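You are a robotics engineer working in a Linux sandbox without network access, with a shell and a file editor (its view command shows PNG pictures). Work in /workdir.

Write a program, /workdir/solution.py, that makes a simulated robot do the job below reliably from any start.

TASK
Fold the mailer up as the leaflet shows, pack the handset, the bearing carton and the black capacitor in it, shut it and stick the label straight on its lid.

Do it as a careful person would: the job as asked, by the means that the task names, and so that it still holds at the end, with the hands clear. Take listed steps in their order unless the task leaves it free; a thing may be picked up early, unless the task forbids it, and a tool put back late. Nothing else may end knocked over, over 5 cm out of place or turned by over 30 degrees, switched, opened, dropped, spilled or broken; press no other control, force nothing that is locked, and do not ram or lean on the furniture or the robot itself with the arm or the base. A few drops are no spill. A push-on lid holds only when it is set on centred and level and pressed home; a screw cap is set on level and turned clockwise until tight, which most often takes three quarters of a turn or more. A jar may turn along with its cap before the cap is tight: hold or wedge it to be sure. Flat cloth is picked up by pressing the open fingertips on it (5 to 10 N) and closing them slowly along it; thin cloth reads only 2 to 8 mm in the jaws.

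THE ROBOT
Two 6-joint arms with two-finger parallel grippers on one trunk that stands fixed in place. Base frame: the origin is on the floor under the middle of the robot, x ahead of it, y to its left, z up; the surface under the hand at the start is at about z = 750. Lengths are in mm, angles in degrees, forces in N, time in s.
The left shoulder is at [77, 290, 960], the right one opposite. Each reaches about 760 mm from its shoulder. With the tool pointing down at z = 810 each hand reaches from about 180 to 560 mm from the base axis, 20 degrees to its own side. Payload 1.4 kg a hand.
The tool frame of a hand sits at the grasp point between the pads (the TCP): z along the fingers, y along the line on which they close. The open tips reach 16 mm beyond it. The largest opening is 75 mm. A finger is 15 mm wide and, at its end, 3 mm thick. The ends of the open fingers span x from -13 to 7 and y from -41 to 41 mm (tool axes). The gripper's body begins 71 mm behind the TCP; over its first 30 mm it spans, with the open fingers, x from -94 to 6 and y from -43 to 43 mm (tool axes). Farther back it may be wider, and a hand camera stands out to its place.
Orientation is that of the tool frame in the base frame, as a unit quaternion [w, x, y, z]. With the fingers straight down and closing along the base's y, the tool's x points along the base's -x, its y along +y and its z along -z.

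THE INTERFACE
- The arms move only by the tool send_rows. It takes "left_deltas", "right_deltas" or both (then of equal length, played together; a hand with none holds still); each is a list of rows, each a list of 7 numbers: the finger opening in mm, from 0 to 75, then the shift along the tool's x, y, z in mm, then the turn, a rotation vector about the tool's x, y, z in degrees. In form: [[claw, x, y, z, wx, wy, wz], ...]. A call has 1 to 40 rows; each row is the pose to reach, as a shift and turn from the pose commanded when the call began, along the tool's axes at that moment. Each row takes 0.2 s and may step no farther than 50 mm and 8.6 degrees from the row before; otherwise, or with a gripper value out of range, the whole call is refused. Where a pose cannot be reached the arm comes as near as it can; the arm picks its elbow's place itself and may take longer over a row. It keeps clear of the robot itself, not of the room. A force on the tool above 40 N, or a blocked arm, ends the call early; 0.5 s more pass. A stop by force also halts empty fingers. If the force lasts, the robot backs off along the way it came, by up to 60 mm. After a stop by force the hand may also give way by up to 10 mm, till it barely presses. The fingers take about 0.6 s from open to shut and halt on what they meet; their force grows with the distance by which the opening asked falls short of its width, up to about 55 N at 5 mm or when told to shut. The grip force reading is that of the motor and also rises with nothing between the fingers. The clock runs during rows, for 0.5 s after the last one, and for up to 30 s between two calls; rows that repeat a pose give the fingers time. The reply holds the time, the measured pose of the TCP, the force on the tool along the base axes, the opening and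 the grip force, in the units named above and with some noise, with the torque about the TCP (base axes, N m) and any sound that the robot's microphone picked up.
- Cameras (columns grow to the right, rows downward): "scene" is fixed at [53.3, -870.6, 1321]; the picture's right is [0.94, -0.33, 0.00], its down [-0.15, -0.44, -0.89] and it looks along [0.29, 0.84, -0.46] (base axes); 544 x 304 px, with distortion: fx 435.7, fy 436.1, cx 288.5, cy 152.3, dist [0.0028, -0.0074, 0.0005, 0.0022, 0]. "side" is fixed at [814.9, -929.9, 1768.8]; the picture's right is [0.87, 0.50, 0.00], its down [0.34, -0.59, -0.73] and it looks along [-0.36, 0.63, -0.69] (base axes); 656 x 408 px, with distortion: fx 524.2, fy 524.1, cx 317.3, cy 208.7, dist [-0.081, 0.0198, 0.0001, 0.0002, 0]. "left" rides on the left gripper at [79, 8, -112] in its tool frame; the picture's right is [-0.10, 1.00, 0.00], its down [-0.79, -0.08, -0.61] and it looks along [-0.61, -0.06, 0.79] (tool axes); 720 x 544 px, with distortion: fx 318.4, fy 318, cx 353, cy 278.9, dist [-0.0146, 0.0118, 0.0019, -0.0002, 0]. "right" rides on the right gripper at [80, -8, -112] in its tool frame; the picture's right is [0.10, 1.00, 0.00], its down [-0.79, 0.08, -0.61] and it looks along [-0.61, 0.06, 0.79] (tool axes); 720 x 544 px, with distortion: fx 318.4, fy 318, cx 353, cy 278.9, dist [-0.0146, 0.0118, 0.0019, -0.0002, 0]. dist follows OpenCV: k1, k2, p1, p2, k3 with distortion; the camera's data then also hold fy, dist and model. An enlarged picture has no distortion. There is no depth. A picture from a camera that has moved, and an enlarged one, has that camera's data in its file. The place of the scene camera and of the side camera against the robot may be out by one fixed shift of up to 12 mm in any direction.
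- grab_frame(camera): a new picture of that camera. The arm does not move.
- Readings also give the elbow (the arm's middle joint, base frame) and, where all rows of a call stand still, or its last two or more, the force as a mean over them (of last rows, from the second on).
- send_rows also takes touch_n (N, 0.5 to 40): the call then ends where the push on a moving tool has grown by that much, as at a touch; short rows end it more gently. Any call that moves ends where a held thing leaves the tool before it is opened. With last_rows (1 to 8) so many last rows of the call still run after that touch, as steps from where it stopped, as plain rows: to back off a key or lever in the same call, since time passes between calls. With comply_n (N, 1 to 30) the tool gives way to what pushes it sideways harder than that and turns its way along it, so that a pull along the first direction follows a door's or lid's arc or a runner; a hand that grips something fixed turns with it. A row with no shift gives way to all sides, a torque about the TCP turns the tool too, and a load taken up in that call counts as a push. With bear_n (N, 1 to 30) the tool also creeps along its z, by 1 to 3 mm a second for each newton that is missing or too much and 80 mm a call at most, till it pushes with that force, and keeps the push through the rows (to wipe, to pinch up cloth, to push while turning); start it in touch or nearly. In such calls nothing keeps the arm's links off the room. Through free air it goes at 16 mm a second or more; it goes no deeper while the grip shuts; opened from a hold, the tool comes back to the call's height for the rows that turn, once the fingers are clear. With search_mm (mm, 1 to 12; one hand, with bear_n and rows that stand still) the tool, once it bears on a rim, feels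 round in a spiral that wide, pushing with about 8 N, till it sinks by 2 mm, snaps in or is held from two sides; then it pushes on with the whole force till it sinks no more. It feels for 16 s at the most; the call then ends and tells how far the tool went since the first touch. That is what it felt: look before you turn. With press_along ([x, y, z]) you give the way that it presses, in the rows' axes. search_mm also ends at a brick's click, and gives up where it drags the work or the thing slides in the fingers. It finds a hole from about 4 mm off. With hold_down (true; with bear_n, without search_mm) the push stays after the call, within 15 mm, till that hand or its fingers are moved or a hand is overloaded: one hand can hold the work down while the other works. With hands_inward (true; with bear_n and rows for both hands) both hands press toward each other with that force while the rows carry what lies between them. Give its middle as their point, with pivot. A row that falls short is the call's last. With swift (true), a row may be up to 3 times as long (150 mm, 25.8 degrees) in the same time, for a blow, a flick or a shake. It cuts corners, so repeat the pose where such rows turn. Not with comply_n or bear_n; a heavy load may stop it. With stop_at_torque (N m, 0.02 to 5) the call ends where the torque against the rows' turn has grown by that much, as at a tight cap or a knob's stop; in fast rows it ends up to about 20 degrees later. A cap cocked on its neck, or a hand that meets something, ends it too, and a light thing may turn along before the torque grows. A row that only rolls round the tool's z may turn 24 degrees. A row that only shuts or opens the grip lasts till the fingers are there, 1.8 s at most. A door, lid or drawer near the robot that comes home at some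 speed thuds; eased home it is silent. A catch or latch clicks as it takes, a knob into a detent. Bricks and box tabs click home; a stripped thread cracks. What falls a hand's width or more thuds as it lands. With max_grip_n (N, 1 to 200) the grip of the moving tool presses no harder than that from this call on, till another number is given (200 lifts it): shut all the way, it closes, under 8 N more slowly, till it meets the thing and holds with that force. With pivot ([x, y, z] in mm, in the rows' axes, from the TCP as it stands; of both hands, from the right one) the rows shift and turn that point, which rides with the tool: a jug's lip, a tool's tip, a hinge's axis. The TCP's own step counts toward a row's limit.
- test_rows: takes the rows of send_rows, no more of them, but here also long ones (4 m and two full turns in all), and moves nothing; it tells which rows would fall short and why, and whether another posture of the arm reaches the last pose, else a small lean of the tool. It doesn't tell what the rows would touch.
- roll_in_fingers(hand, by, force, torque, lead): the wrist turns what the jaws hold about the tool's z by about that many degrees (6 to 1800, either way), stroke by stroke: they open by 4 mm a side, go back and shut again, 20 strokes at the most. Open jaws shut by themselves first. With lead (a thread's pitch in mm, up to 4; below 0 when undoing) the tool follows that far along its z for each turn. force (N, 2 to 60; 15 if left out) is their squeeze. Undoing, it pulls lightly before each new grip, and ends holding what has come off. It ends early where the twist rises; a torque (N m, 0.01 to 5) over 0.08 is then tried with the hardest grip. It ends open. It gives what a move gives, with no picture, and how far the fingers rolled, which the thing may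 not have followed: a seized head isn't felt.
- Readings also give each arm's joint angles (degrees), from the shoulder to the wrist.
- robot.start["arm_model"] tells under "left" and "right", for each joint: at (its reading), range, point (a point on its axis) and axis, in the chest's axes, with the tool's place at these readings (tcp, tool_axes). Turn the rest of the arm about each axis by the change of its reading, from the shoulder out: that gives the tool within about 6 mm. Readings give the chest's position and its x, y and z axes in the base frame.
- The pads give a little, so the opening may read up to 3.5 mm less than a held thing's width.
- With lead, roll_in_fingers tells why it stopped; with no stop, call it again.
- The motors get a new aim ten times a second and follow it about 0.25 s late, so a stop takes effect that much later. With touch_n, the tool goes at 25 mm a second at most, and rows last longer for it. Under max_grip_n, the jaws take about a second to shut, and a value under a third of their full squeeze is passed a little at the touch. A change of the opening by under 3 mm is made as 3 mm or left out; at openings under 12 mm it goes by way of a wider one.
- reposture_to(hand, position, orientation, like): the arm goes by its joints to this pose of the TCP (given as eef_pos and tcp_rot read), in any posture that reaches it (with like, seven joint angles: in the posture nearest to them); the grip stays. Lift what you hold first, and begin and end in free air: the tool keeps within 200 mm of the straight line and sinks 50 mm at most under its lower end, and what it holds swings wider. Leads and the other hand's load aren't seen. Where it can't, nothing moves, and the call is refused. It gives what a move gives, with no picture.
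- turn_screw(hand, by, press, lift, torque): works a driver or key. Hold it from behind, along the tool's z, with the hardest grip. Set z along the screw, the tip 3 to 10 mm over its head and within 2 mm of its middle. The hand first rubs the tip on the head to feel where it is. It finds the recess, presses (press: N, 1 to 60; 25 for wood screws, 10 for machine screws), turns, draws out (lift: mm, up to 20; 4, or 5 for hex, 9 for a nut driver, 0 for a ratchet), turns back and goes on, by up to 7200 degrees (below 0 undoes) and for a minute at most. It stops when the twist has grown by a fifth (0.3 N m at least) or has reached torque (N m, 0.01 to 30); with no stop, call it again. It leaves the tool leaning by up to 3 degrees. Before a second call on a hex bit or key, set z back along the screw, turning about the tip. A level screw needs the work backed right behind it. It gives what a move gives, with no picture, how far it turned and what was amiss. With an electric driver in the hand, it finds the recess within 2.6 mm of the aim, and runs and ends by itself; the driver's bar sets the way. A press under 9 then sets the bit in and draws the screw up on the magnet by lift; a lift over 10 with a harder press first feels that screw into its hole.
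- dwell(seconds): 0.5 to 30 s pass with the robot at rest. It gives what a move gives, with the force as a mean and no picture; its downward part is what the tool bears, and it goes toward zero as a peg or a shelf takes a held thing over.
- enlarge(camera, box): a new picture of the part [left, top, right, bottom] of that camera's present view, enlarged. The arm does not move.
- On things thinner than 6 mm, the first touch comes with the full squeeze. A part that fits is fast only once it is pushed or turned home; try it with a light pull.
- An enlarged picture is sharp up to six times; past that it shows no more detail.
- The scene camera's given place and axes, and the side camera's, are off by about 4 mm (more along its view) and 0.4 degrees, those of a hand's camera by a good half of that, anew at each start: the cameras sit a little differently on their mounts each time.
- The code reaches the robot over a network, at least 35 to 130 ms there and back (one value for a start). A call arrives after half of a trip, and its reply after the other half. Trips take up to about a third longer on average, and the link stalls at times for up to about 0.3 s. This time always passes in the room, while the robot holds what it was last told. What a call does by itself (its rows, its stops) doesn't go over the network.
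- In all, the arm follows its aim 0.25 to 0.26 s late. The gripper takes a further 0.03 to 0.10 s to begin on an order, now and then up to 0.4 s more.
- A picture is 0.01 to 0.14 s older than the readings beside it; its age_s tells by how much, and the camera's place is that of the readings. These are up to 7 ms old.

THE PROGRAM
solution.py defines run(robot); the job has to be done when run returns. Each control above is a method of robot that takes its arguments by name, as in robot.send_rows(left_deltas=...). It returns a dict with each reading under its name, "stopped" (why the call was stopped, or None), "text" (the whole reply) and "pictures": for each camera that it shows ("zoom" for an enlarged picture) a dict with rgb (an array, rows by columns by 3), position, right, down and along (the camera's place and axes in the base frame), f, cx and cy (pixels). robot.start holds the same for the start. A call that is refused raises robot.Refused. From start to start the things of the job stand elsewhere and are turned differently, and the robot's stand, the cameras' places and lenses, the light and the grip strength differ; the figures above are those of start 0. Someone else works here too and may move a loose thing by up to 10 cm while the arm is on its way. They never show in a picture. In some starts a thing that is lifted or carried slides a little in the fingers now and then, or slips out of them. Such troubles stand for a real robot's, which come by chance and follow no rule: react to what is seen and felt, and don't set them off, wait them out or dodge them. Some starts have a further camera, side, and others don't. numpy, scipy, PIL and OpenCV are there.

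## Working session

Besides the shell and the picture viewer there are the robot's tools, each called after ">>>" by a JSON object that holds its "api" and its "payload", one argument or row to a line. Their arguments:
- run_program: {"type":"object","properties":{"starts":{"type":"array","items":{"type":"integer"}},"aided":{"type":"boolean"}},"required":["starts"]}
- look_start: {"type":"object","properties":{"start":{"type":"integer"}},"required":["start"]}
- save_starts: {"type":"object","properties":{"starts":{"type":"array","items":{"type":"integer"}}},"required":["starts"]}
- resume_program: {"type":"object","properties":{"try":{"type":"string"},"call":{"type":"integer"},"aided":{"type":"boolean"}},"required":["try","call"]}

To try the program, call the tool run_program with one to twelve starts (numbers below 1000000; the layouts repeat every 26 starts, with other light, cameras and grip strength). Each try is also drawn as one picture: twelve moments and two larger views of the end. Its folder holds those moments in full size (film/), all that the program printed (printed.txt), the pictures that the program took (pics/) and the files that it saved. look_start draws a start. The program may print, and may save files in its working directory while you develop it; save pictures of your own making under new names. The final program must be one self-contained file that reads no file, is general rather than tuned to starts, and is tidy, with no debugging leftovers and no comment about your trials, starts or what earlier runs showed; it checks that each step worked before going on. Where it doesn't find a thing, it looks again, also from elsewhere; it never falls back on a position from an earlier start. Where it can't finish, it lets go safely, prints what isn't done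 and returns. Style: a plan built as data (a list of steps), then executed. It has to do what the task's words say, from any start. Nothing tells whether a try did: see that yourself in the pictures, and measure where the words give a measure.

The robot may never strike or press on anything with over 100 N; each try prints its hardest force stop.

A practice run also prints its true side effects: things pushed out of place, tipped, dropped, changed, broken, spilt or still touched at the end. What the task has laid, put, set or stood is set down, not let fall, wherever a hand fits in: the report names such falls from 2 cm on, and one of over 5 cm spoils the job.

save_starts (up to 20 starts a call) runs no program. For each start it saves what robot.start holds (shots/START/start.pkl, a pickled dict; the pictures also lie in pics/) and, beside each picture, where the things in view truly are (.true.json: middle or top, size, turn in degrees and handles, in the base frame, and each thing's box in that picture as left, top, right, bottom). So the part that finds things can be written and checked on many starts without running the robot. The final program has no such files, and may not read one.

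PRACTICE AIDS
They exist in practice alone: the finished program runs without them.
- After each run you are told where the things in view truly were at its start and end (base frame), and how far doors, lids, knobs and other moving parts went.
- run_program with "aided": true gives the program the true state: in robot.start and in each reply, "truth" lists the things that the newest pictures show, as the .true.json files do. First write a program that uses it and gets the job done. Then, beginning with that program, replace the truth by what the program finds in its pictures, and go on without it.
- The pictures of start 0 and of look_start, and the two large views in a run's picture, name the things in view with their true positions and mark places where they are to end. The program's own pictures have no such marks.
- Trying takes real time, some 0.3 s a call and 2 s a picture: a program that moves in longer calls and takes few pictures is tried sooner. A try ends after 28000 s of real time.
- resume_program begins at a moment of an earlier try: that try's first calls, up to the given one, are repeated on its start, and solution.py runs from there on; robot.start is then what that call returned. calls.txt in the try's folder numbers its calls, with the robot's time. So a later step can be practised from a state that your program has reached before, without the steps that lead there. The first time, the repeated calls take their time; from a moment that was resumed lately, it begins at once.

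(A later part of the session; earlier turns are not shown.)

```bash
cd /workdir && cat sol/40_vision.py
```

```text
# ---------------------------------------------------------------------------- pictures

BOARD_TINT = np.array([-0.29, 0.07])    # log(red / green), log(green / blue)
MAP_X, MAP_Y = (60, 900), (-620, 620)


def camera_pose(picture):
    axes = np.array([picture['right'], picture['down'], picture['along']]).T
    return pose(picture['position'], Rotation.from_matrix(axes).as_matrix())


class View:
    """A picture, its camera, and which pixels show card, board, white, blue and black."""

    def __init__(self, picture, camera=None, doubt=(1.0, 0.2)):
        self.camera = camera_pose(picture) if camera is None else camera
        self.doubt = doubt
        self.focal = np.array([picture['f'], picture.get('fy', picture['f'])])
        self.centre = np.array([picture['cx'], picture['cy']])
        self.lens = picture.get('dist', np.zeros(5))
        self.rgb = cv2.GaussianBlur(picture['rgb'].astype(np.float32), (0, 0), 0.7)
        self.rgb *= max(1, 170 / np.percentile(self.rgb[::4, ::4, 1], 97).clip(20, None))
        self.size = np.array(self.rgb.shape[1::-1])
        self.clear = np.ones(self.rgb.shape[:2], np.uint8)
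        logs = np.log(self.rgb + 4)
        tint = logs[..., :2] - logs[..., 1:]
        bright = self.rgb[..., 1]
        green = (tint[..., 1] - tint[..., 0] > 0.24) & (tint[..., 0] < -0.07) & (bright > 40)
        level = 108.0
        if green.mean() > 0.02:
            tint -= np.median(tint[green], axis=0) - BOARD_TINT
            level = np.median(bright[green])
        a, b = tint[..., 0], tint[..., 1]
        self.card = (a + b > 0.22) & (a > 0) & (bright > 0.22 * level)
        self.board = (a < -0.15) & (abs(b - BOARD_TINT[1]) < 0.2) & (bright > 0.16 * level)
        self.white = (abs(a) < 0.13) & (abs(a + b) < 0.2) & (bright > 1.35 * level)
        self.blue = b < -0.2
        self.thing = ~self.board & ~self.card
        self.dark = (bright < np.where(self.thing, 1.3, 0.35) * level) & ~self.blue

    def project(self, points):
        """Pixels of points in the base frame; far off the picture for what is out of sight."""
        local = apply(inv(self.camera), points)
        x, y = (local[..., :2] / np.maximum(local[..., 2:], 5)).clip(-2, 2).T
        k1, k2, p1, p2 = self.lens[:4]
        r2 = x * x + y * y
        radial = 1 + k1 * r2 + k2 * r2 * r2
        bent = np.array([x * radial + 2 * p1 * x * y + p2 * (r2 + 2 * x * x),
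                         y * radial + p1 * (r2 + 2 * y * y) + 2 * p2 * x * y]).T
        return bent * self.focal + self.centre

    def sample(self, image, pixels):
        return map_coordinates(image, [pixels[..., 1], pixels[..., 0]], order=1, output=np.float32)

    def sees(self, points):
        return self.sample(self.clear, self.project(points)) > 0.99

    def hide(self, solids):
        """Leave out what these convex solids cover."""
        for solid in solids:
            if apply(inv(self.camera), solid)[:, 2].min() > 12:
                hull = cv2.convexHull(self.project(solid).round().astype(np.int32))
                cv2.fillConvexPoly(self.clear, hull, 0)
                cv2.polylines(self.clear, [hull], True, 0, 5)

    def within(self, outline):
        """The part of this view that lies inside a polygon."""
        part = copy(self)
        points = np.vstack([spaced(a, b, 20) for a, b in zip(outline, np.roll(outline, -1, 0))])
        part.clear = self.clear & cv2.fillPoly(np.zeros_like(self.clear), [self.project(points).round().astype(np.int32)], 1)
        return part

    def plan(self, image, z, step):
        """An image laid onto a level plane; rows run along x and columns along y."""
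        xs, ys = np.arange(*MAP_X, step), np.arange(*MAP_Y, step)
        grid = np.stack([*np.meshgrid(xs, ys, indexing='ij'), np.full((len(xs), len(ys)), z)], -1)
        pixels = self.project(grid.reshape(-1, 3)).reshape(len(xs), len(ys), 2).astype(np.float32)
        return cv2.remap(image.astype(np.float32) * self.clear, pixels, None, cv2.INTER_LINEAR)


def match_outlines(evidence, step, outlines, yaws, rim):
    """Where on a plan the outlines cover most evidence, with least on a rim around them: score, x, y and yaw."""
    half = int((max(np.linalg.norm(outline, axis=1).max() for outline in outlines) + rim) / step) + 2
    matches = []
    for yaw in yaws:
        shape = np.zeros((2 * half + 1, 2 * half + 1), np.uint8)
        for outline in outlines:
            cells = (outline @ rz(yaw).T)[:, 1::-1] / step + half
            cv2.fillPoly(shape, [cells.round().astype(np.int32)], 1)
        template = 2.0 * shape - cv2.dilate(shape, np.ones((2 * (rim // step) + 1,) * 2))
        scores = cv2.filter2D(evidence, -1, template.astype(np.float32), borderType=cv2.BORDER_CONSTANT) / shape.sum()
        i, j = np.unravel_index(scores.argmax(), scores.shape)
        matches.append((scores[i, j], MAP_X[0] + i * step, MAP_Y[0] + j * step, yaw))
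    return max(matches)


def find_blank(views, yaws, step=5):
    """The rough place of the flat blank, from matching its shape to what looks like card."""
    evidence = sum(v.plan(v.card * 1.0 - v.board, BOARD_Z, step) for v in views).clip(-1, 1)
    score, *place = match_outlines(evidence, step, OUTLINES.values(), yaws, 20)
    return lying(*place) if score > 0.2 else None


def expected_edges(view, mailer):
    """The mailer's edges that a view should show: points, pixels, outward normals, panel, card behind."""
    eye = view.camera[:3, 3]
    points, beyond, panels = [], [], []
    for k, (name, T) in enumerate(mailer.poses.items()):
        local, outward = panel_edges(name)
        facing = unit(apply(inv(T), eye) - local.mean(0))[2]
        if abs(facing) > 0.1:
            local = local + UP * np.sign(facing) * CARD / 2
            points.append(apply(T, local))
            beyond.append(apply(T, local + 3.5 * outward))
            panels.append(np.full(len(local), k))
    points, beyond, panels = np.vstack(points), np.vstack(beyond), np.concatenate(panels)
    keep = view.sees(points)
    points, beyond, panels = points[keep], beyond[keep], panels[keep]
    index = np.arange(len(points))
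    faces = np.array([T[:3, 2] for T in mailer.poses.values()])
    shares = mailer.hits(eye, points)
    shares[panels, index] = np.inf
    behind = mailer.hits(eye, beyond)
    backed = np.isfinite(behind.min(0))
    alike = abs((faces[behind.argmin(0)] * faces[panels]).sum(1)) > 0.9
    keep = (shares.min(0) > 0.992) & ~(backed & alike)
    pixels = view.project(points)
    along = view.project(points + np.cross(beyond - points, faces[panels]) / 3.5) - pixels
    normals = along[:, ::-1] * (1, -1) / (np.linalg.norm(along, axis=1)[:, None] + 1e-9)
    normals *= np.sign(((view.project(beyond) - pixels) * normals).sum(1))[:, None]
    return [part[keep] for part in (points, pixels, normals, panels, backed)]


def edge_strengths(view, pixels, normals, backed, offsets):
    """How much each spot along each normal looks like the edge of a panel."""
    spots = pixels[:, None] + offsets[None, :, None] * normals[:, None]
    ahead = normals[:, None] * 0.75
    jump = [view.sample(view.rgb[..., c], spots + ahead) - view.sample(view.rgb[..., c], spots - ahead) for c in range(3)]
    inner = view.sample(view.card, spots - 4 * ahead) > 0.5
    outer = view.sample(view.card, spots + 4 * ahead) > 0.5
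    clear = view.sample(view.clear, spots + 4 * ahead) > 0.99
    return np.linalg.norm(jump, axis=0) * (inner & clear & (outer == backed[:, None]))


def fit_mailer(views, mailer, floor_doubt, angle_doubt, radii=(12, 8, 5, 3, 3)):
    """Fit the mailer and the cameras to the edges in the views.

    floor_doubt is (shift x, y, z, turn x, y, z); angle_doubt names the creases that may have moved.
    Returns the mailer and the share of its edges that were found.
    """
    names = list(angle_doubt)
    doubt = np.r_[floor_doubt, [angle_doubt[n] for n in names], np.repeat([v.doubt for v in views], 3, axis=1).ravel()]
    moves = np.array([[n in lineage(panel) for n in names] for panel in PANELS], float)
    total = np.zeros(len(doubt))
    for radius in radii:
        rows, misses, weights = [], [], []
        for k, view in enumerate(views):
            points, pixels, normals, panels, backed = expected_edges(view, mailer)
            offsets = np.arange(-radius, radius + 0.1, 0.5)
            strength = edge_strengths(view, pixels, normals, backed, offsets)
            peak = (np.minimum(strength, 40 + 0.2 * strength) * (1 - 0.4 * (offsets / radius) ** 2)).argmax(1)
            peak = peak.clip(1, len(offsets) - 2)
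            before, top, after = (strength[np.arange(len(peak)), peak + d] for d in (-1, 0, 1))
            misses.append(offsets[peak] + (0.25 * (before - after) / np.minimum(before - 2 * top + after, -1e-3)).clip(-0.5, 0.5))
            weights.append((top > 9) * np.where(backed, 0.5, 1.0))
            pull = np.array([((view.project(points + d) - pixels) * normals).sum(1) for d in np.eye(3)]).T
            twist = lambda centre: np.radians(np.cross(points - centre, pull))
            row = np.zeros((len(points), len(doubt)))
            row[:, :6] = np.c_[pull, twist(mailer.floor[:3, 3])]
            for i, name in enumerate(names):
                centre, axis = mailer.hinge(name)
                row[:, 6 + i] = twist(centre) @ axis * moves[panels, i]
            first = 6 + len(names) + 6 * k
            row[:, first:first + 6] = -np.c_[pull, twist(view.camera[:3, 3])]
            rows.append(row)
        rows, misses, weights = np.vstack(rows), np.concatenate(misses), np.concatenate(weights)
        step = np.zeros(len(doubt))
        for scale in np.geomspace(radius, radius / 5, 6):
            weighted = rows.T * weights / (1 + ((rows @ step - misses) / scale) ** 2) / max(1, radius / 4) ** 2
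            certainty = weighted @ rows + np.diag(doubt ** -2.0)
            step = np.linalg.solve(certainty, weighted @ misses - total / doubt ** 2)
        total += step
        mailer = mailer.moved(pose(step[:3]) @ about(mailer.floor[:3, 3], turn(step[3:6])))
        mailer = mailer.folded({n: mailer.angles[n] + d for n, d in zip(names, step[6:])})
        for view, d in zip(views, step[6 + len(names):].reshape(-1, 6)):
            view.camera = pose(d[:3]) @ about(view.camera[:3, 3], turn(d[3:])) @ view.camera
    found = (weights > 0) & (abs(rows @ step - misses) < 1.5)
    return mailer, found.sum() / max(len(found), 100)


def silhouette_score(view, mailer, step=4):
    """Pixels of card less pixels of other things that the mailer would cover."""
    cover = np.zeros(view.clear[::step, ::step].shape, np.uint8)
    pixels = view.project(np.vstack([apply(T, OUTLINES[name]) for name, T in mailer.poses.items()]))
    ends = np.cumsum([len(outline) for outline in OUTLINES.values()])
    for polygon in np.split((pixels * 8 / step).astype(np.int32), ends[:-1]):
        cv2.fillPoly(cover, [polygon], 1, shift=3)
    card, clear = view.card[::step, ::step], view.clear[::step, ::step]
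    size = (np.linalg.norm(view.camera[:3, 3] - mailer.floor[:3, 3]) / view.focal[0]) ** 2
    return size * np.sum((2.0 * card - 1)[(cover & clear) > 0])


def track_mailer(views, mailer, floor_doubt, angle_doubt):
    """Fit the mailer roughly by its silhouette and then finely by its edges."""
    names = list(angle_doubt)
    doubt = np.r_[floor_doubt, [angle_doubt[n] for n in names]]
    loose = np.flatnonzero(doubt > 1)

    def changed(values):
        step = np.zeros(len(doubt))
        step[loose] = values
        moved = mailer.moved(pose(step[:3]) @ about(mailer.floor[:3, 3], turn(step[3:6])))
        return moved.folded({n: mailer.angles[n] + d for n, d in zip(names, step[6:])})

    def score(values):
        guess = changed(values)
        return sum(silhouette_score(view, guess) for view in views) - 5 * np.sum((values / doubt[loose]) ** 2)

    start = np.zeros(len(loose))
    for k in np.flatnonzero((loose >= 6) & (doubt[loose] >= 10)):
        start = max((start + share * doubt[loose[k]] * np.eye(len(loose))[k] for share in np.arange(-5, 2.1, 0.5)), key=score)
    rough = changed(climb(score, start, doubt[loose], 3)[0])
    return fit_mailer(views, rough, floor_doubt, angle_doubt)


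def fingertip_shift(views, arm):
    """How far the camera sits from its nominal mount, by where it shows the open fingertips."""
    view = views[0]
    brightest = np.max([v.rgb[..., 1] for v in views], axis=0)
    tips = np.array([(5, -arm.width / 2 - 1.9, 16), (5, arm.width / 2 + 1.9, 16)])
    expect = lambda shift: view.project(apply(view.camera @ inv(pose(shift) @ arm.mount), tips))
    seen = []
    for u, v in expect(np.zeros(3)).round().astype(int):
        window = brightest[v - 25:v + 25, u - 25:u + 25]
        ground = np.median(window[:8])
        dark = ((ground - window) / (ground - 40)).clip(0, 1)
        dark[dark < 0.25] = 0
        widths = dark.sum(1)
        row = np.argmax(widths > 2.5)
        if ground < 130 or row == 0:
            return None
        below = dark[row + 1:row + 4].sum(0)
        seen.append((u - 25 + below @ np.arange(50) / below.sum(),
                     v - 25 + row - (widths[row] - 2.5) / (widths[row] - widths[row - 1])))
    fit = least_squares(lambda shift: (expect(shift) - seen).ravel(), np.zeros(3))
    return fit.x if abs(fit.fun).max() < 1.2 and abs(fit.x).max() < 9 else None


ARM_DOUBT = np.array([1, 1, 1, 3, 3, 3, 10, 10, 10, 0.7, 0.7, 2.5, 2.5, 2.5, 0.25, 0.25, 0.25])


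def calibrate(arms, sightings, shifts, blank):
    """Fit the arms' errors and the blank's place to where the hand cameras saw themselves."""
    sightings = [(arms[hand], q, sag(hand, q), seen) for hand, q, seen in sightings]

    def misfit(x):
        floor = lying(*x[:3])
        out = [x[3:] / np.tile(ARM_DOUBT, 2)]
        for arm, errors in zip(arms.values(), x[3:].reshape(2, -1)):
            arm.errors = errors
            if shifts.get(arm.hand) is not None:
                out.append((errors[11:14] - shifts[arm.hand]) / 0.4)
        for arm, q, bend, seen in sightings:
            e = arm.errors
            camera = arm.foot() @ forward(arm.hand, q + e[:6] + bend) @ pose(e[11:14]) @ arm.mount
            off = inv(camera @ pose(rotation=turn(e[14:]))) @ floor @ seen
            out += [off[:3, 3] / 0.8, np.degrees((off - off.T)[[2, 0, 1], [1, 2, 0]]) / 2 / 0.15]
        return np.concatenate(out)

    start = np.r_[blank[:2, 3], yaw_of(blank), arms['left'].errors, arms['right'].errors]
    x = least_squares(misfit, start, loss='soft_l1', f_scale=2, max_nfev=25).x
    return lying(*x[:3]), np.median(abs(misfit(x)[34:]))


ITEMS = {'handset': ((86, 36, 17), 'white'), 'bearing carton': ((44, 44, 17), 'blue'),
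         'black capacitor': ((48, 30, 18), 'dark')}
LABEL, LABEL_Z = 100.0, BOARD_Z + 75
FEEDER = ((-27, 93), (-59, 59), (-75, -0.5))    # as seen from the label's middle
BOARD_DEPTH = 440
GOOD_MATCH = 0.52
WALL_GAP = 150      # a wall may stand so far beyond the board's left end


def solid_of(size, T):
    """The corners of a block that stands on this pose."""
    return apply(T, corners((-size[0] / 2, size[0] / 2), (-size[1] / 2, size[1] / 2), (0, size[2])))


def match_solid(views, colours, solid):
    """How well the outline of a convex solid parts its colours from the rest, from 0 to 1."""
    scores = []
    for view in views:
        hull = cv2.convexHull(view.project(solid).astype(np.float32))[:, 0]
        sides = np.roll(hull, -1, 0) - hull
        lengths = np.linalg.norm(sides, axis=1) + 1e-6
        outward = sides[:, ::-1] * (1, -1) / lengths[:, None]
        spots = hull[:, None, None] + np.linspace(0.1, 0.9, 9)[:, None, None] * sides[:, None, None]
        scale = max(1, view.focal[0] / apply(inv(view.camera), solid)[:, 2].mean())
        across = scale * np.array([0.7, 1.5, 3, 5])[:, None] * outward[:, None, None]
        clear = view.sample(view.clear, spots + across) * view.sample(view.clear, spots - across)
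        images = [getattr(view, colour) for colour in colours]
        contrast = sum(view.sample(image, spots - across) - view.sample(image, spots + across) for image in images).clip(-1, 1) * clear
        scores.append([(contrast.mean((1, 2)) @ lengths) / lengths.sum(), (clear.mean((1, 2)) @ lengths) / lengths.sum()])
    contrast, seen = np.sum(scores, axis=0)
    return contrast / max(seen, 0.8)


def find_block(views, colour, size, z, allowed, step=3):
    """The pose of a block that stands at height z, and how well its outline matches; in glare a dark one may look white."""
    kind = 'thing' if size[2] else colour
    plans = lambda name: np.array([view.plan(getattr(view, name), z + 0.8 * size[2], step) for view in views])
    share = lambda name: plans(name).sum(0) / np.maximum(plans('clear').sum(0), 1)
    tone = plans(colour).max(0)
    grid = np.meshgrid(np.arange(*MAP_X, step), np.arange(*MAP_Y, step), indexing='ij')
    evidence = np.where(allowed(*grid), (tone + share(kind)) / 2, 0) - (share('board') + share('card')) / 3
    outline = corners((-size[0] / 2, size[0] / 2), (-size[1] / 2, size[1] / 2), (0,))[[0, 1, 3, 2]]
    found = [(0.0, None, 0.0)]
    for _ in range(4):
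        score, x, y, yaw = match_outlines(evidence, step, [outline], range(-90, 90, 10), 12)
        covered = np.hypot(grid[0] - x, grid[1] - y) < size[1] / 2
        evidence[covered] = -1
        if score > 0 and allowed(x, y) and (colour == 'dark' or tone[covered].mean() > 0.15):
            T, match = refind_block(views, size, pose((x, y, z), rz(yaw)), {kind, colour}, 6)
            found.append((match + tone[covered].mean() / 2, T, match))
    return max(found, key=lambda entry: entry[0])[1:]


def refind_block(views, size, T, colours, doubt=16):
    """The pose of a block that is about where it should be, and how well it matches."""
    place = lambda p: T @ pose((p[0], p[1], 0), rz(p[2]))
    score = lambda p: match_solid(views, colours, solid_of(size, place(p))) - (p[0] ** 2 + p[1] ** 2) / 4000
    shifts = spaced(-doubt, doubt, 8)
    starts = sorted(product(shifts, shifts, (-14, 0, 14)), key=score)[-4:]
    found, value = max((climb(score, start, (4, 4, 6), 5) for start in starts), key=lambda summit: summit[1])
    return place(found), value


def find_board_end(view):
    """The farthest y at which the board is seen."""
    return MAP_Y[0] + 3 * np.flatnonzero(view.plan(view.board, BOARD_Z, 3).sum(0) > 20).max(initial=0)


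def find_board_edge(views, y):
    """The x of the board's near edge around y."""
    found = []
    for view in views:
        board, clear = view.plan(view.board, BOARD_Z, 1.5), view.plan(view.clear & ~view.card, BOARD_Z, 1.5)
        columns = slice(int((y - 300 - MAP_Y[0]) / 1.5), int((y + 300 - MAP_Y[0]) / 1.5))
        board, clear = board[:, columns], clear[:, columns]
        rise = cv2.filter2D(board, -1, np.r_[-np.ones(6), 0, np.ones(6)][:, None]) / 6
        rise *= cv2.erode(clear, np.ones((13, 1))) > 0.99
        rise *= np.cumsum(board, axis=0) < 8
        found += [row for row, value in zip(rise.argmax(0), rise.max(0)) if value > 0.8]
    return MAP_X[0] + 1.5 * (np.median(found) + 0.5) if len(found) > 40 else None
```

```bash
cd /workdir && cat dev/lib.py | head -60; cat dev/v.py | head -60; ls runs/087_start306/v*.pkl | tr '\n' ' '; echo; cut -c1-330 runs/087_start300/detail.txt | grep -v "MOVED" | sed -n '1,140p'
```

```text
import glob,pickle,json,sys,time
for f in sorted(glob.glob('/workdir/sol/*.py')): exec(compile(open(f).read(),f,'exec'))
np.set_printoptions(precision=2,suppress=True,linewidth=200)
def things(s):
    T={}
    for f in glob.glob(f'/workdir/shots/{s}/pics/*.true.json'):
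        for t in json.load(open(f))['things']: T[t['name']]=t
    return T
def start(s): return pickle.load(open(f'/workdir/shots/{s}/start.pkl','rb'))
def rpose(r,h):
    w,x,y,z=r[h+'_tcp_rot']; return pose(r[h+'_eef_pos'],Rotation.from_quat([x,y,z,w]).as_matrix())
def overlay(v,m,path=None):
    im=(v.rgb[:,:,::-1]*(0.6+0.4*v.clear[...,None])).clip(0,255).astype(np.uint8).copy()
    pts,px,n,pan,bk=expected_edges(v,m)
    for u,b in zip(px,bk): cv2.circle(im,(int(round(u[0]*4)),int(round(u[1]*4))),4,(255,0,0) if b else (0,0,255),-1,8,2)
    if path: cv2.imwrite(path,im)
    return im
exec(open('/workdir/dev/harness.py').read().split('def run(robot)')[0].replace('Cell.view=spy_view',''))
np.set_printoptions(precision=1,suppress=True,linewidth=200)
def rundir(r): return sorted(glob.glob('/workdir/runs/%s*'%r),key=len)[0]
def load_cell(r,k):
    c=Cell.__new__(Cell); restore(c,pickle.load(open(rundir(r)+'/ck%02d.pkl'%k,'rb'))['state']); return c
def load_view(r,n):
    d=pickle.load(open(rundir(r)+'/v%04d.pkl'%n,'rb')); v=View(d['pic'],d['camera'],(1,.2) if d['name'] in HANDS else (1,.08))
    v.clear=np.unpackbits(d['clear'])[:v.clear.size].reshape(v.clear.shape); c=Cell.__new__(Cell); restore(c,d['state']); v.name=d['name']; v.raw=d['pic']['rgb']
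    class R: truth=d['truth']
    c.robot=R; return v,c
def view_numbers(r): return sorted(int(f[-8:-4]) for f in glob.glob(rundir(r)+'/v*.pkl'))
def sheet(ims,cols,W,path='/workdir/dev/m.png'):
    ims=[cv2.resize(i,(W,int(i.shape[0]*W/i.shape[1])),interpolation=cv2.INTER_AREA) for i in ims]; rows=[]
    for i in range(0,len(ims),cols):
        r=ims[i:i+cols]; H=max(a.shape[0] for a in r)
        rows.append(np.hstack([np.pad(a,((0,H-a.shape[0]),(0,0),(0,0))) for a in r]+[np.zeros((H,W,3),np.uint8)]*(cols-len(r))))
    cv2.imwrite(path,np.vstack(rows))
def label_im(im,t):
    im=np.ascontiguousarray(im); cv2.putText(im,t,(4,24),0,.8,(0,0,255),2); return im
# v.py run cols width [o] n n n-m ...   (o: overlay belief)
exec(open('/workdir/dev/lib.py').read())
r=sys.argv[1]; a=sys.argv[4:]; N=view_numbers(r); sel=[]
for x in a:
    if x=='o': continue
    if x.startswith('-'): sel+=N[int(x):]
    elif '-' in x: lo,hi=map(int,x.split('-')); sel+=[n for n in N if lo<=n<=hi]
    else: sel.append(int(x))
ims=[]
for n in sel:
    v,c=load_view(r,n); ims.append(label_im(overlay(v,c.mailer) if 'o' in a else v.raw[:,:,::-1].copy(),'%d %s'%(n,v.name)))
sheet(ims,int(sys.argv[2]),int(sys.argv[3])); print(sel)
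runs/087_start306/v0007.pkl runs/087_start306/v0010.pkl runs/087_start306/v0013.pkl runs/087_start306/v0016.pkl runs/087_start306/v0019.pkl runs/087_start306/v0022.pkl runs/087_start306/v0025.pkl runs/087_start306/v0030.pkl runs/087_start306/v0033.pkl runs/087_start306/v0036.pkl runs/087_start306/v0039.pkl runs/087_start306/v0042.pkl runs/087_start306/v0045.pkl runs/087_start306/v0048.pkl runs/087_start306/v0051.pkl runs/087_start306/v0054.pkl runs/087_start306/v0057.pkl runs/087_start306/v0062.pkl runs/087_start306/v0065.pkl runs/087_start306/v0072.pkl runs/087_start306/v0075.pkl runs/087_start306/v0088.pkl runs/087_start306/v0097.pkl runs/087_start306/v0104.pkl runs/087_start306/v0109.pkl runs/087_start306/v0110.pkl runs/087_start306/v0137.pkl runs/087_start306/v0138.pkl runs/087_start306/v0143.pkl runs/087_start306/v0144.pkl runs/087_start306/v0171.pkl runs/087_start306/v0172.pkl runs/087_start306/v0179.pkl runs/087_start306/v0180.pkl runs/087_start306/v0181.pkl runs/087_start306/v0182.pkl runs/087_start306/v0183.pkl runs/087_start306/v0196.pkl runs/087_start306/v0197.pkl runs/087_start306/v0198.pkl runs/087_start306/v0199.pkl runs/087_start306/v0200.pkl runs/087_start306/v0201.pkl runs/087_start306/v0208.pkl runs/087_start306/v0209.pkl runs/087_start306/v0210.pkl runs/087_start306/v0211.pkl runs/087_start306/v0212.pkl runs/087_start306/v0225.pkl runs/087_start306/v0226.pkl runs/087_start306/v0227.pkl runs/087_start306/v0228.pkl runs/087_start306/v0229.pkl runs/087_start306/v0230.pkl runs/087_start306/v0237.pkl runs/087_start306/v0238.pkl runs/087_start306/v0239.pkl runs/087_start306/v0240.pkl runs/087_start306/v0241.pkl runs/087_start306/v0254.pkl runs/087_start306/v0255.pkl runs/087_start306/v0256.pkl runs/087_start306/v0257.pkl runs/087_start306/v0258.pkl runs/087_start306/v0259.pkl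 runs/087_start306/v0266.pkl runs/087_start306/v0267.pkl runs/087_start306/v0268.pkl runs/087_start306/v0269.pkl runs/087_start306/v0270.pkl runs/087_start306/v0283.pkl runs/087_start306/v0284.pkl runs/087_start306/v0285.pkl runs/087_start306/v0286.pkl runs/087_start306/v0287.pkl runs/087_start306/v0288.pkl runs/087_start306/v0295.pkl runs/087_start306/v0296.pkl runs/087_start306/v0297.pkl runs/087_start306/v0298.pkl runs/087_start306/v0299.pkl runs/087_start306/v0312.pkl runs/087_start306/v0313.pkl runs/087_start306/v0314.pkl runs/087_start306/v0315.pkl runs/087_start306/v0316.pkl runs/087_start306/v0317.pkl 
== 0 find_mailer  (call 0)
== 1 calibrate_arms  (call 0)
   [51 t56 real 53 cpu 4] M [450.    6.8 762.8] yaw -0.2 (true [450.    6.8 763. ] -0 tilt 0) 
== 2 survey  (call 51)
   [67 t73 real 19 cpu 4] M [450.    6.8 762.8] yaw -0.2 (true [450.    6.8 763. ] -0 tilt 0) 
== 3 clear_space  (call 67)
   [88 t89 gripped] M [450.    6.8 762.8] yaw -0.2 (true [450.    6.8 763. ] -0 tilt 0) 
   [88 ] l tip(m) [ 41.1 250.2   3.6] miss [ 0.3 -1.3  1.6] F [1.1 0.5 0.2] w 35.5
   [103 t98 set down] M [450.    6.8 762.8] yaw -0.2 (true [450.    6.8 763. ] -0 tilt 0) 
   [103 ] l tip(m) [-52.5 288.4   4. ] miss [-3.8 -0.4 -1.8] F [-1.9 -0.8  1.8] w 35.5
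   [110 t104 real 33 cpu 1] M [450.    6.8 762.8] yaw -0.2 (true [450.    6.8 763. ] -0 tilt 0) 
== 4 slide_to_edge  (call 110)
   [144 t134 real 48 cpu 3] M [407.5   8.8 762.8] yaw -12.0 (true [408.   9. 763.] -12 tilt 0) 
== 5 clear_space  (call 144)
== 6 tip_blank  (call 144)
   [166 t154 real 21 cpu 2] M [401.2   9.  789.3] yaw -11.6 (true [400.  10. 794.] -10 tilt 18) front 0/-5
== 7 take_wing  (call 166)
   [176 t167 real 19 cpu 0] M [401.2   9.  789.3] yaw -11.6 (true [402.   9. 791.] -10 tilt 15) LW 27/25 RFE 0/3
== 8 bend_front_wall  (call 176)
   [195 t194 real 48 cpu 4] M [398.2  10.5 790.4] yaw -11.0 (true [394.  13. 791.] -9 tilt 26) front 39/36 LW 27/24
== 9 carry_blank  (call 195)
   [203 t200 real 13 cpu 1] M [420.1  -1.4 791.8] yaw -0.3 (true [421.   -0.1 792. ] 1 tilt 26) front 37/? lid 5/2 LW 27/24 RO 0/3
== 10 bend_back_wall  (call 203)
   [214 t215 swung] M [425.9  -1.4 762.8] yaw -0.3 (true [426.    0.9 763. ] 1 tilt 0) front 37/35 back 64/64 lid 5/4 LW 27/24
   [214 ] l tip(m) [ 96.2 107.2 130.2] miss [ 0.9 -1.  -0. ] F [ 4.5  0.6 -1.2] w 1.4
   [214 ] r tip(m) [-21.9 -60.5   2.8] miss [1.9 0.4 3.6] F [-3.  -2.4 12.4] w 0.0
   [214 t215 real 28 cpu 5] M [425.9  -1.4 762.8] yaw -0.3 (true [426.    0.9 763. ] 1 tilt 0) front 37/35 back 64/64 lid 5/4 LW 27/24
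== 11 retake_wing  (call 214)
== 12 raise_back_wall  (call 214)
   [220 t222 regrasped] M [425.9  -1.4 762.8] yaw -0.3 (true [426.    0.9 763. ] 1 tilt 0) front 37/35 back 64/64 lid 5/4 LW 27/4
   [220 ] l tip(m) [104.6 105.7 120.4] miss [-0.2  0.4 -2.9] F [2.  1.6 1.7] w 1.2
   [220 ] r tip(m) [-21.7 -60.5   2.8] miss [1.7 0.4 3.6] F [-3.4 -2.2 11.9] w 0.0
   [222 t225 pin leaves] M [425.9  -1.4 762.8] yaw -0.3 (true [426.    0.9 763. ] 1 tilt 0) front 37/35 back 125/133 lid 5/-4 LW 27/-1
   [222 ] l tip(m) [-32.  103.2  99.8] miss [10.5  3.   1.2] F [-0.8  3.   6.2] w 1.2
   [222 ] r tip(m) [-21.8 -60.6   2.8] miss [1.7 0.5 3.5] F [-3.8 -1.8 11.5] w 0.0
   [227 t231 unpinned] M [425.9  -1.4 762.8] yaw -0.3 (true [426.   -0.1 763. ] 1 tilt 0) front 37/? back 160/? lid 5/-4 LW 27/-1
   [231 t234 over] M [425.9  -1.4 762.8] yaw -0.3 (true [428.    0.9 763. ] 1 tilt 0) front 37/35 back 160/? lid 5/22 LBE 0/-11 LW 27/-9
   [231 ] l tip(m) [-64.  103.   51.4] miss [ 0.   2.8 -8.2] F [-0.5 -0.4  4.1] w 1.4
   [243 t250 real 62 cpu 1] M [432.8  -5.5 762.7] yaw 6.8 (true [432.9  -4.2 763. ] 7 tilt 0) front 37/35 back 86/? lid 11/8 LBE 0/-4
== 13 raise_front_wall  (call 243)
   [270 t274 pushed] M [432.8  -5.5 762.7] yaw 6.8 (true [433.9  -5.2 763. ] 7 tilt 0) front 147/143 back 86/88 lid 11/8 LFE 0/-6 LBE 0/-4
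   [270 ] r tip(m) [-24.9  56.2  28. ] miss [ 0.4  5.8 -0.6] F [-4.2 -2.9  4.5] w 0.0
   [278 t284 swept] M [434.   -8.  762.8] yaw 6.9 (true [433.9  -5.2 763. ] 7 tilt 0) front 84/84 back 86/88 lid 11/? LBE 0/-4
   [285 t289 real 68 cpu 5] M [434.4  -6.2 762.9] yaw 6.9 (true [433.9  -5.2 763. ] 7 tilt 0) front 84/? back 86/? lid 11/8 LBE 0/-4
== 14 hold_box right (call 285)
   [298 t300 real 18 cpu 0] M [432.   -3.7 763.8] yaw 6.6 (true [431.9  -5.1 763. ] 7 tilt 0) front 87/90 back 86/85 lid 11/8 RBE 0/-4
== 15 shift_box right work_place (call 298)
   [311 t312 real 30 cpu 1] M [427.1  -1.2 762.8] yaw 0.2 (true [426.9  -1.1 763. ] -0 tilt 0) front 92/90 back 83/85 lid 11/8 RBE 0/-4
== 16 square_back_wall left (call 311)
   [319 t320 squared] M [427.1  -1.2 762.8] yaw 0.2 (true [426.9  -1.1 763. ] -0 tilt 0) front 92/90 back 95/98 lid 11/8 LBE 0/-4 RBE 0/-4
   [319 ] l tip(m) [ 38.4 101.  117.9] miss [ 2.2 -1.1  5.5] F [ 3.3  0.9 -0.3] w 0.0
   [326 t325 real 29 cpu 1] M [427.5  -0.9 762.8] yaw 0.1 (true [426.9  -1.1 763. ] -0 tilt 0) front 92/90 back 87/88 lid 11/8 LW 3/0 RBE 0/-4
== 17 fold_back_ear left (call 326)
   [348 t342 pushed] M [427.5  -0.9 762.8] yaw 0.1 (true [426.9  -1.1 763. ] -0 tilt 0) front 92/90 back 87/75 lid 11/? LBE 156/152 LW 3/0
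   [348 ] l tip(m) [38.9 56.6 12.6] miss [-1.2 -0.7  0.3] F [-1.6  1.3  1.2] w 0.0
   [356 t352 swept] M [427.2  -0.8 762.9] yaw 0.0 (true [427.   -0.1 763. ] -0 tilt 0) front 87/90 back 72/74 lid 11/8 LBE 89/? LW 3/0 RBE 0/-4
   [356 t352 real 66 cpu 3] M [427.2  -0.8 762.9] yaw 0.0 (true [427.   -0.1 763. ] -0 tilt 0) front 87/90 back 72/74 lid 11/8 LBE 89/? LW 3/0 RBE 0/-4
== 18 fold_front_ear left (call 356)
   [382 t372 pushed] M [427.2  -0.8 762.9] yaw 0.0 (true [428.   -0.1 763. ] -0 tilt 0) front 87/90 back 72/74 lid 11/? LFE 149/152 LBE 89/88 LW 3/?
   [382 ] l tip(m) [-35.4  57.1  15.7] miss [ 2.9 -1.9  2.5] F [ 0.2  0.8 -1.1] w 0.0
   [390 t382 swept] M [427.5   0.5 762.8] yaw 0.1 (true [428.   -0.1 763. ] -0 tilt 0) front 89/89 back 72/74 lid 11/? LFE 89/89 LBE 89/88 LW 3/0 RBE 0/-4
   [390 t382 real 78 cpu 3] M [427.5   0.5 762.8] yaw 0.1 (true [428.   -0.1 763. ] -0 tilt 0) front 89/89 back 72/74 lid 11/? LFE 89/89 LBE 89/88 LW 3/0 RBE 0/-4
== 19 square_back_wall left (call 390)
   [398 t390 squared] M [427.5   0.5 762.8] yaw 0.1 (true [413.9  -9.1 763. ] -0 tilt 0) front 89/92 back 95/91 lid 11/8 LFE 89/89 LBE 89/88 LW 3/2 RBE 0/-3
   [398 ] l tip(m) [ 37.9 100.2 118. ] miss [1.9 0.2 5.1] F [ 2.3  1.7 -0.9] w 0.0
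   [405 t396 real 39 cpu 1] M [412.8 -10.  762.9] yaw -0.3 (true [413.9  -9.1 763. ] -0 tilt 0) front 89/92 back 88/89 lid 10/? LFE 89/89 LBE 89/? RBE 0/-3
== 20 roll_side left (call 405)
   [417 t402 tilt 57.0 lack 2.0] M [411.  -12.4 788.8] yaw 0.3 (true [411.9 -12.1 785. ] -1 tilt 9) front 84/87 back 88/86 lid 10/? LFE 89/89 LBE 89/88 RBE 0/-3 RO 4/2 RT 0/3
   [429 t416 rolling] M [413.9 -10.3 762.9] yaw -0.3 (true [414.9 -10.1 763. ] -1 tilt 0) front 89/92 back 88/? lid 10/8 LFE 89/90 LBE 89/90 LO 90/90 LT 21/28 LI 21/13
   [429 ] l tip(m) [-3.1 64.1 98.4] miss [1.9 0.1 1.1] F [1.1 0.7 0. ] w 0.0
   [431 ] l tip(m) [-3.7 71.4 97.7] miss [ 3.7 17.4 -4.9] F [-2.2  1.   0.8] w 52.1
   [433 ] l tip(m) [-4.1 62.4 76.5] miss [ 4.1 13.2  1.5] F [-0.4  0.7  1.2] w 55.2
   [435 ] l tip(m) [-4.6 62.3 60.3] miss [4.6 7.9 3.4] F [-0.1  0.4  1.7] w 55.2
   [437 ] l tip(m) [-5.  66.7 42.1] miss [5.  0.8 9.1] F [-1.   1.4  1.9] w 48.5
   [439 ] l tip(m) [-3.6 69.2 32.9] miss [ 3.5 -0.3  5.7] F [-1.7  0.2  1.9] w 37.7
   [446 t430 squeezed] M [413.9 -10.3 762.9] yaw -0.3 (true [414.9  -9.1 763. ] -1 tilt 0) front 89/91 back 88/86 lid 10/? LFE 89/90 LBE 89/90 LO 90/90 LT 90/69 LI 90/111
   [446 ] l tip(m) [-2.4 85.4 23.2] miss [ 2.3 -1.9  3.8] F [ 1.2 -1.9 -1. ] w 6.0
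   [449 t436 slid] M [413.9 -10.3 762.9] yaw -0.3 (true [414.9  -9.1 763. ] -1 tilt 0) front 89/91 back 88/86 lid 10/? LFE 89/90 LBE 89/90 LO 90/90 LT 90/71 LI 90/109
   [449 ] l tip(m) [-1.  85.8  6.9] miss [ 1.  -0.2  6.1] F [-1.2  0.2 12. ] w 6.2
   [458 t443 squeezed] M [413.9 -10.3 762.9] yaw -0.3 (true [415.9  -9.1 763. ] -1 tilt 0) front 89/91 back 88/85 lid 10/? LFE 89/90 LBE 89/90 LO 90/90 LT 90/64 LI 90/116
   [458 ] l tip(m) [-1.1 85.  30.1] miss [ 1.   0.4 -3. ] F [-0.3 -1.6  4.8] w 6.0
   [461 t450 slid] M [413.9 -10.3 762.9] yaw -0.3 (true [415.9  -9.1 763. ] -1 tilt 0) front 89/91 back 88/85 lid 10/? LFE 89/90 LBE 89/90 LO 90/90 LT 90/71 LI 90/109
   [461 ] l tip(m) [ 2.2 86.2  6.7] miss [-2.2 -1.1  6.4] F [-2.1  1.8 15.8] w 6.0
   [470 t458 squeezed] M [413.9 -10.3 762.9] yaw -0.3 (true [415.9  -9.1 763. ] -1 tilt 0) front 89/91 back 88/85 lid 10/? LFE 89/90 LBE 89/90 LO 90/90 LT 90/64 LI 90/116
   [470 ] l tip(m) [ 0.2 85.2 29.6] miss [-0.4 -0.3 -2.6] F [-1.7  1.4  3. ] w 6.0
   [473 t464 slid] M [413.9 -10.3 762.9] yaw -0.3 (true [415.9  -9.1 763. ] -1 tilt 0) front 89/91 back 88/85 lid 10/? LFE 89/90 LBE 89/90 LO 90/90 LT 90/66 LI 90/114
   [473 ] l tip(m) [ 3.  85.8  8.8] miss [-3.  -0.5  4.3] F [-0.3 -0.1 11.7] w 6.2
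   [482 t471 squeezed] M [413.9 -10.3 762.9] yaw -0.3 (true [415.9  -9.1 763. ] -1 tilt 0) front 89/91 back 88/85 lid 10/? LFE 89/90 LBE 89/90 LO 90/90 LT 90/64 LI 90/116
   [482 ] l tip(m) [ 2.4 85.2 30.5] miss [-2.5  0.  -3.4] F [-0.6 -0.2  4.5] w 6.0
   [485 t479 slid] M [413.9 -10.3 762.9] yaw -0.3 (true [415.9  -9.1 763. ] -1 tilt 0) front 89/91 back 88/85 lid 10/? LFE 89/90 LBE 89/90 LO 90/90 LT 90/73 LI 90/107
   [485 ] l tip(m) [ 3.9 87.2  6.4] miss [-3.9 -1.8  6.7] F [-2.4  2.7 19.8] w 6.0
FAILED Trouble('the tabs do not click into the floor') ['roll_side:2251', 'seat_tabs:2186']
   [491 ] l tip(m) [ 0.  83.6 30.3] miss [-0.2  1.6  0.8] F [ 1.5 -1.6 -1.6] w 16.1
   [491 ] r tip(m) [-54.  -37.6   6.2] miss [-1.4 -1.6 -1.6] F [-1.1 -1.2  5.8] w 1.4
   [494 t484 fail] M [413.9 -10.3 762.9] yaw -0.3 (true [415.9  -9.1 763. ] -1 tilt 0) front 89/91 back 88/85 lid 10/? LFE 89/90 LBE 89/90 LO 90/90 LT 90/63 LI 90/107
Trying to fold the left ears in and roll the left wall over them: the tabs do not click into the floor
   [518 t501 recovered] M [416.  -11.4 762.7] yaw -0.3 (true [415.9 -11.1 763. ] -0 tilt 0) front 89/? back 83/? lid 10/8 LFE 84/89 LBE 87/88 LO 51/51 LT 39/42 LI 156/70
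== 14 hold_box right (call 518)
   [533 t513 real 17 cpu 0] M [418.3 -10.4 763.2] yaw -0.7 (true [418.9 -12.1 763. ] -1 tilt 0) front 87/89 back 83/82 lid 10/? LFE 84/89 LBE 87/? LO 51/? LT 39/42 LI 156/70 RBE 0/-3
== 15 shift_box right work_place (call 533)
== 16 square_back_wall left (call 533)
   [541 t521 squared] M [418.3 -10.4 763.2] yaw -0.7 (true [418.9 -11.1 763. ] -1 tilt 0) front 87/90 back 95/92 lid 10/13 LFE 84/? LBE 87/88 LO 51/51 LT 39/42 LI 156/70 LW 0/5
   [541 ] l tip(m) [ 42.9 100.  119.3] miss [-1.2  0.1  4.2] F [ 3.3  1.  -0.8] w 0.0
   [548 t526 real 37 cpu 1] M [418.2 -12.6 762.9] yaw -1.0 (true [418.9 -11.1 763. ] -1 tilt 0) front 87/89 back 88/89 lid 11/? LFE 84/89 LBE 87/? LO 51/? LT 39/42 LI 156/70 RBE 0/-3
== 17 fold_back_ear left (call 548)
== 18 fold_front_ear left (call 548)
== 19 square_back_wall left (call 548)
== 20 roll_side left (call 548)
   [556 t534 rolling] M [418.1 -12.4 762.9] yaw -1.0 (true [418.9 -11.1 763. ] -1 tilt 0) front 87/89 back 88/89 lid 11/9 LFE 84/89 LBE 87/89 LO 90/85 LT 50/42 LI 50/70
   [556 ] l tip(m) [-1.1 64.2 68.3] miss [ 1.1  6.  -2.2] F [-1.1  3.9  0.7] w 54.2
   [558 ] l tip(m) [-1.7 65.9 65.8] miss [1.7 4.5 0.3] F [0.5 0.6 3.2] w 54.2
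   [560 ] l tip(m) [-7.2 71.1 41.5] miss [ 7.2 -3.3 10.6] F [0.  0.1 3.1] w 45.6
   [562 ] l tip(m) [-6.8 73.8 30.9] miss [ 6.7 -5.   7.6] F [-0.4 -0.5  0.4] w 36.7
   [569 t545 squeezed] M [418.1 -12.4 762.9] yaw -1.0 (true [418.9 -11.1 763. ] -1 tilt 0) front 87/89 back 88/89 lid 11/? LFE 84/90 LBE 87/90 LO 90/90 LT 90/66 LI 90/114
   [569 ] l tip(m) [-2.5 85.7 21.3] miss [ 2.3 -2.2  5.7] F [ 0.2 -1.6  0.2] w 6.0
   [572 t552 slid] M [418.1 -12.4 762.9] yaw -1.0 (true [418.9 -11.1 763. ] -1 tilt 0) front 87/89 back 88/89 lid 11/? LFE 84/90 LBE 87/90 LO 90/90 LT 90/68 LI 90/112
   [572 ] l tip(m) [-0.9 86.3  7.1] miss [ 1.  -0.3  6. ] F [-2.5  0.3 10.3] w 6.2
   [581 t559 squeezed] M [418.1 -12.4 762.9] yaw -1.0 (true [419.9 -11.1 763. ] -1 tilt 0) front 87/89 back 88/89 lid 11/? LFE 84/90 LBE 87/90 LO 90/90 LT 90/65 LI 90/115
   [581 ] l tip(m) [ 0.2 85.7 30.8] miss [-0.3 -0.  -3.7] F [-1.   0.7  3.5] w 6.0
   [584 t566 slid] M [418.1 -12.4 762.9] yaw -1.0 (true [419.9 -11.1 763. ] -1 tilt 0) front 87/89 back 88/89 lid 11/? LFE 84/90 LBE 87/90 LO 90/90 LT 90/71 LI 90/109
   [584 ] l tip(m) [ 4.1 86.8  7.7] miss [-4.1 -0.9  5.4] F [-2.4  1.2 15.1] w 6.2
   [593 t574 squeezed] M [418.1 -12.4 762.9] yaw -1.0 (true [419.9 -11.1 763. ] -1 tilt 0) front 87/89 back 88/89 lid 11/? LFE 84/90 LBE 87/90 LO 90/90 LT 90/66 LI 90/114
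   [593 ] l tip(m) [ 0.8 85.4 30.1] miss [-0.9  0.2 -3.1] F [ 0.  -0.7  5.8] w 6.0
   [596 t580 slid] M [418.1 -12.4 762.9] yaw -1.0 (true [419.9 -11.1 763. ] -1 tilt 0) front 87/89 back 88/89 lid 11/? LFE 84/90 LBE 87/90 LO 90/90 LT 90/68 LI 90/112
   [596 ] l tip(m) [ 2.4 85.4  8.6] miss [-2.4  0.3  4.5] F [0.7 1.  9.2] w 6.2
   [605 t588 squeezed] M [418.1 -12.4 762.9] yaw -1.0 (true [419.9 -11.1 763. ] -1 tilt 0) front 87/89 back 88/89 lid 11/? LFE 84/90 LBE 87/90 LO 90/90 LT 90/65 LI 90/115
   [605 ] l tip(m) [-0.6 85.3 29. ] miss [ 0.5  0.1 -2. ] F [-0.7 -0.4  4.7] w 6.0
   [608 t595 slid] M [418.1 -12.4 762.9] yaw -1.0 (true [419.9 -11.1 763. ] -1 tilt 0) front 87/89 back 88/89 lid 11/? LFE 84/90 LBE 87/90 LO 90/90 LT 90/78 LI 90/102
   [608 ] l tip(m) [ 2.  87.1  6.4] miss [-2.  -1.6  6.7] F [-2.1  2.1 20.4] w 6.2
FAILED Trouble('the tabs do not click into the floor') ['roll_side:2251', 'seat_tabs:2186']
   [614 ] l tip(m) [-1.9 85.5 29.5] miss [ 1.7 -0.3  1.5] F [ 0.5  0.7 -1.6] w 16.1
   [614 ] r tip(m) [-54.6 -29.4  34.3] miss [-1.5 -1.2 -1.5] F [ 0.5 -0.6  5.1] w 1.7
   [617 t601 fail] M [418.1 -12.4 762.9] yaw -1.0 (true [419.9 -11.1 763. ] -1 tilt 0) front 87/89 back 88/89 lid 11/? LFE 84/90 LBE 87/90 LO 90/90 LT 90/76 LI 90/103
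Trying to fold the left ears in and roll the left wall over them: the tabs do not click into the floor
   [639 t616 recovered] M [420.  -12.  762.8] yaw -1.0 (true [419.9 -11.1 763. ] -1 tilt 0) front 87/? back 87/? lid 11/9 LFE 83/90 LBE 83/90 LO 90/90 LT 60/75 LI 115/104
== 21 release_box right (call 639)
   [644 t619 real 4 cpu 0] M [420.4 -12.3 762.7] yaw -1.1 (true [419.9 -11.1 763. ] -1 tilt 0) front 89/? back 88/? lid 10/9 LFE 83/90 LBE 83/90 LO 90/90 LT 60/75 LI 115/104
== 22 hold_box left (call 644)
   [657 t630 real 21 cpu 1] M [422.3 -13.7 762.8] yaw -0.6 (true [422.9 -11.1 763. ] -1 tilt 0) front 89/89 back 88/88 lid 10/8 LFE 83/90 LBE 83/90 LO 90/90 LT 60/75 LI 115/104
== 23 shift_box left place_off_feeder (call 657)
```

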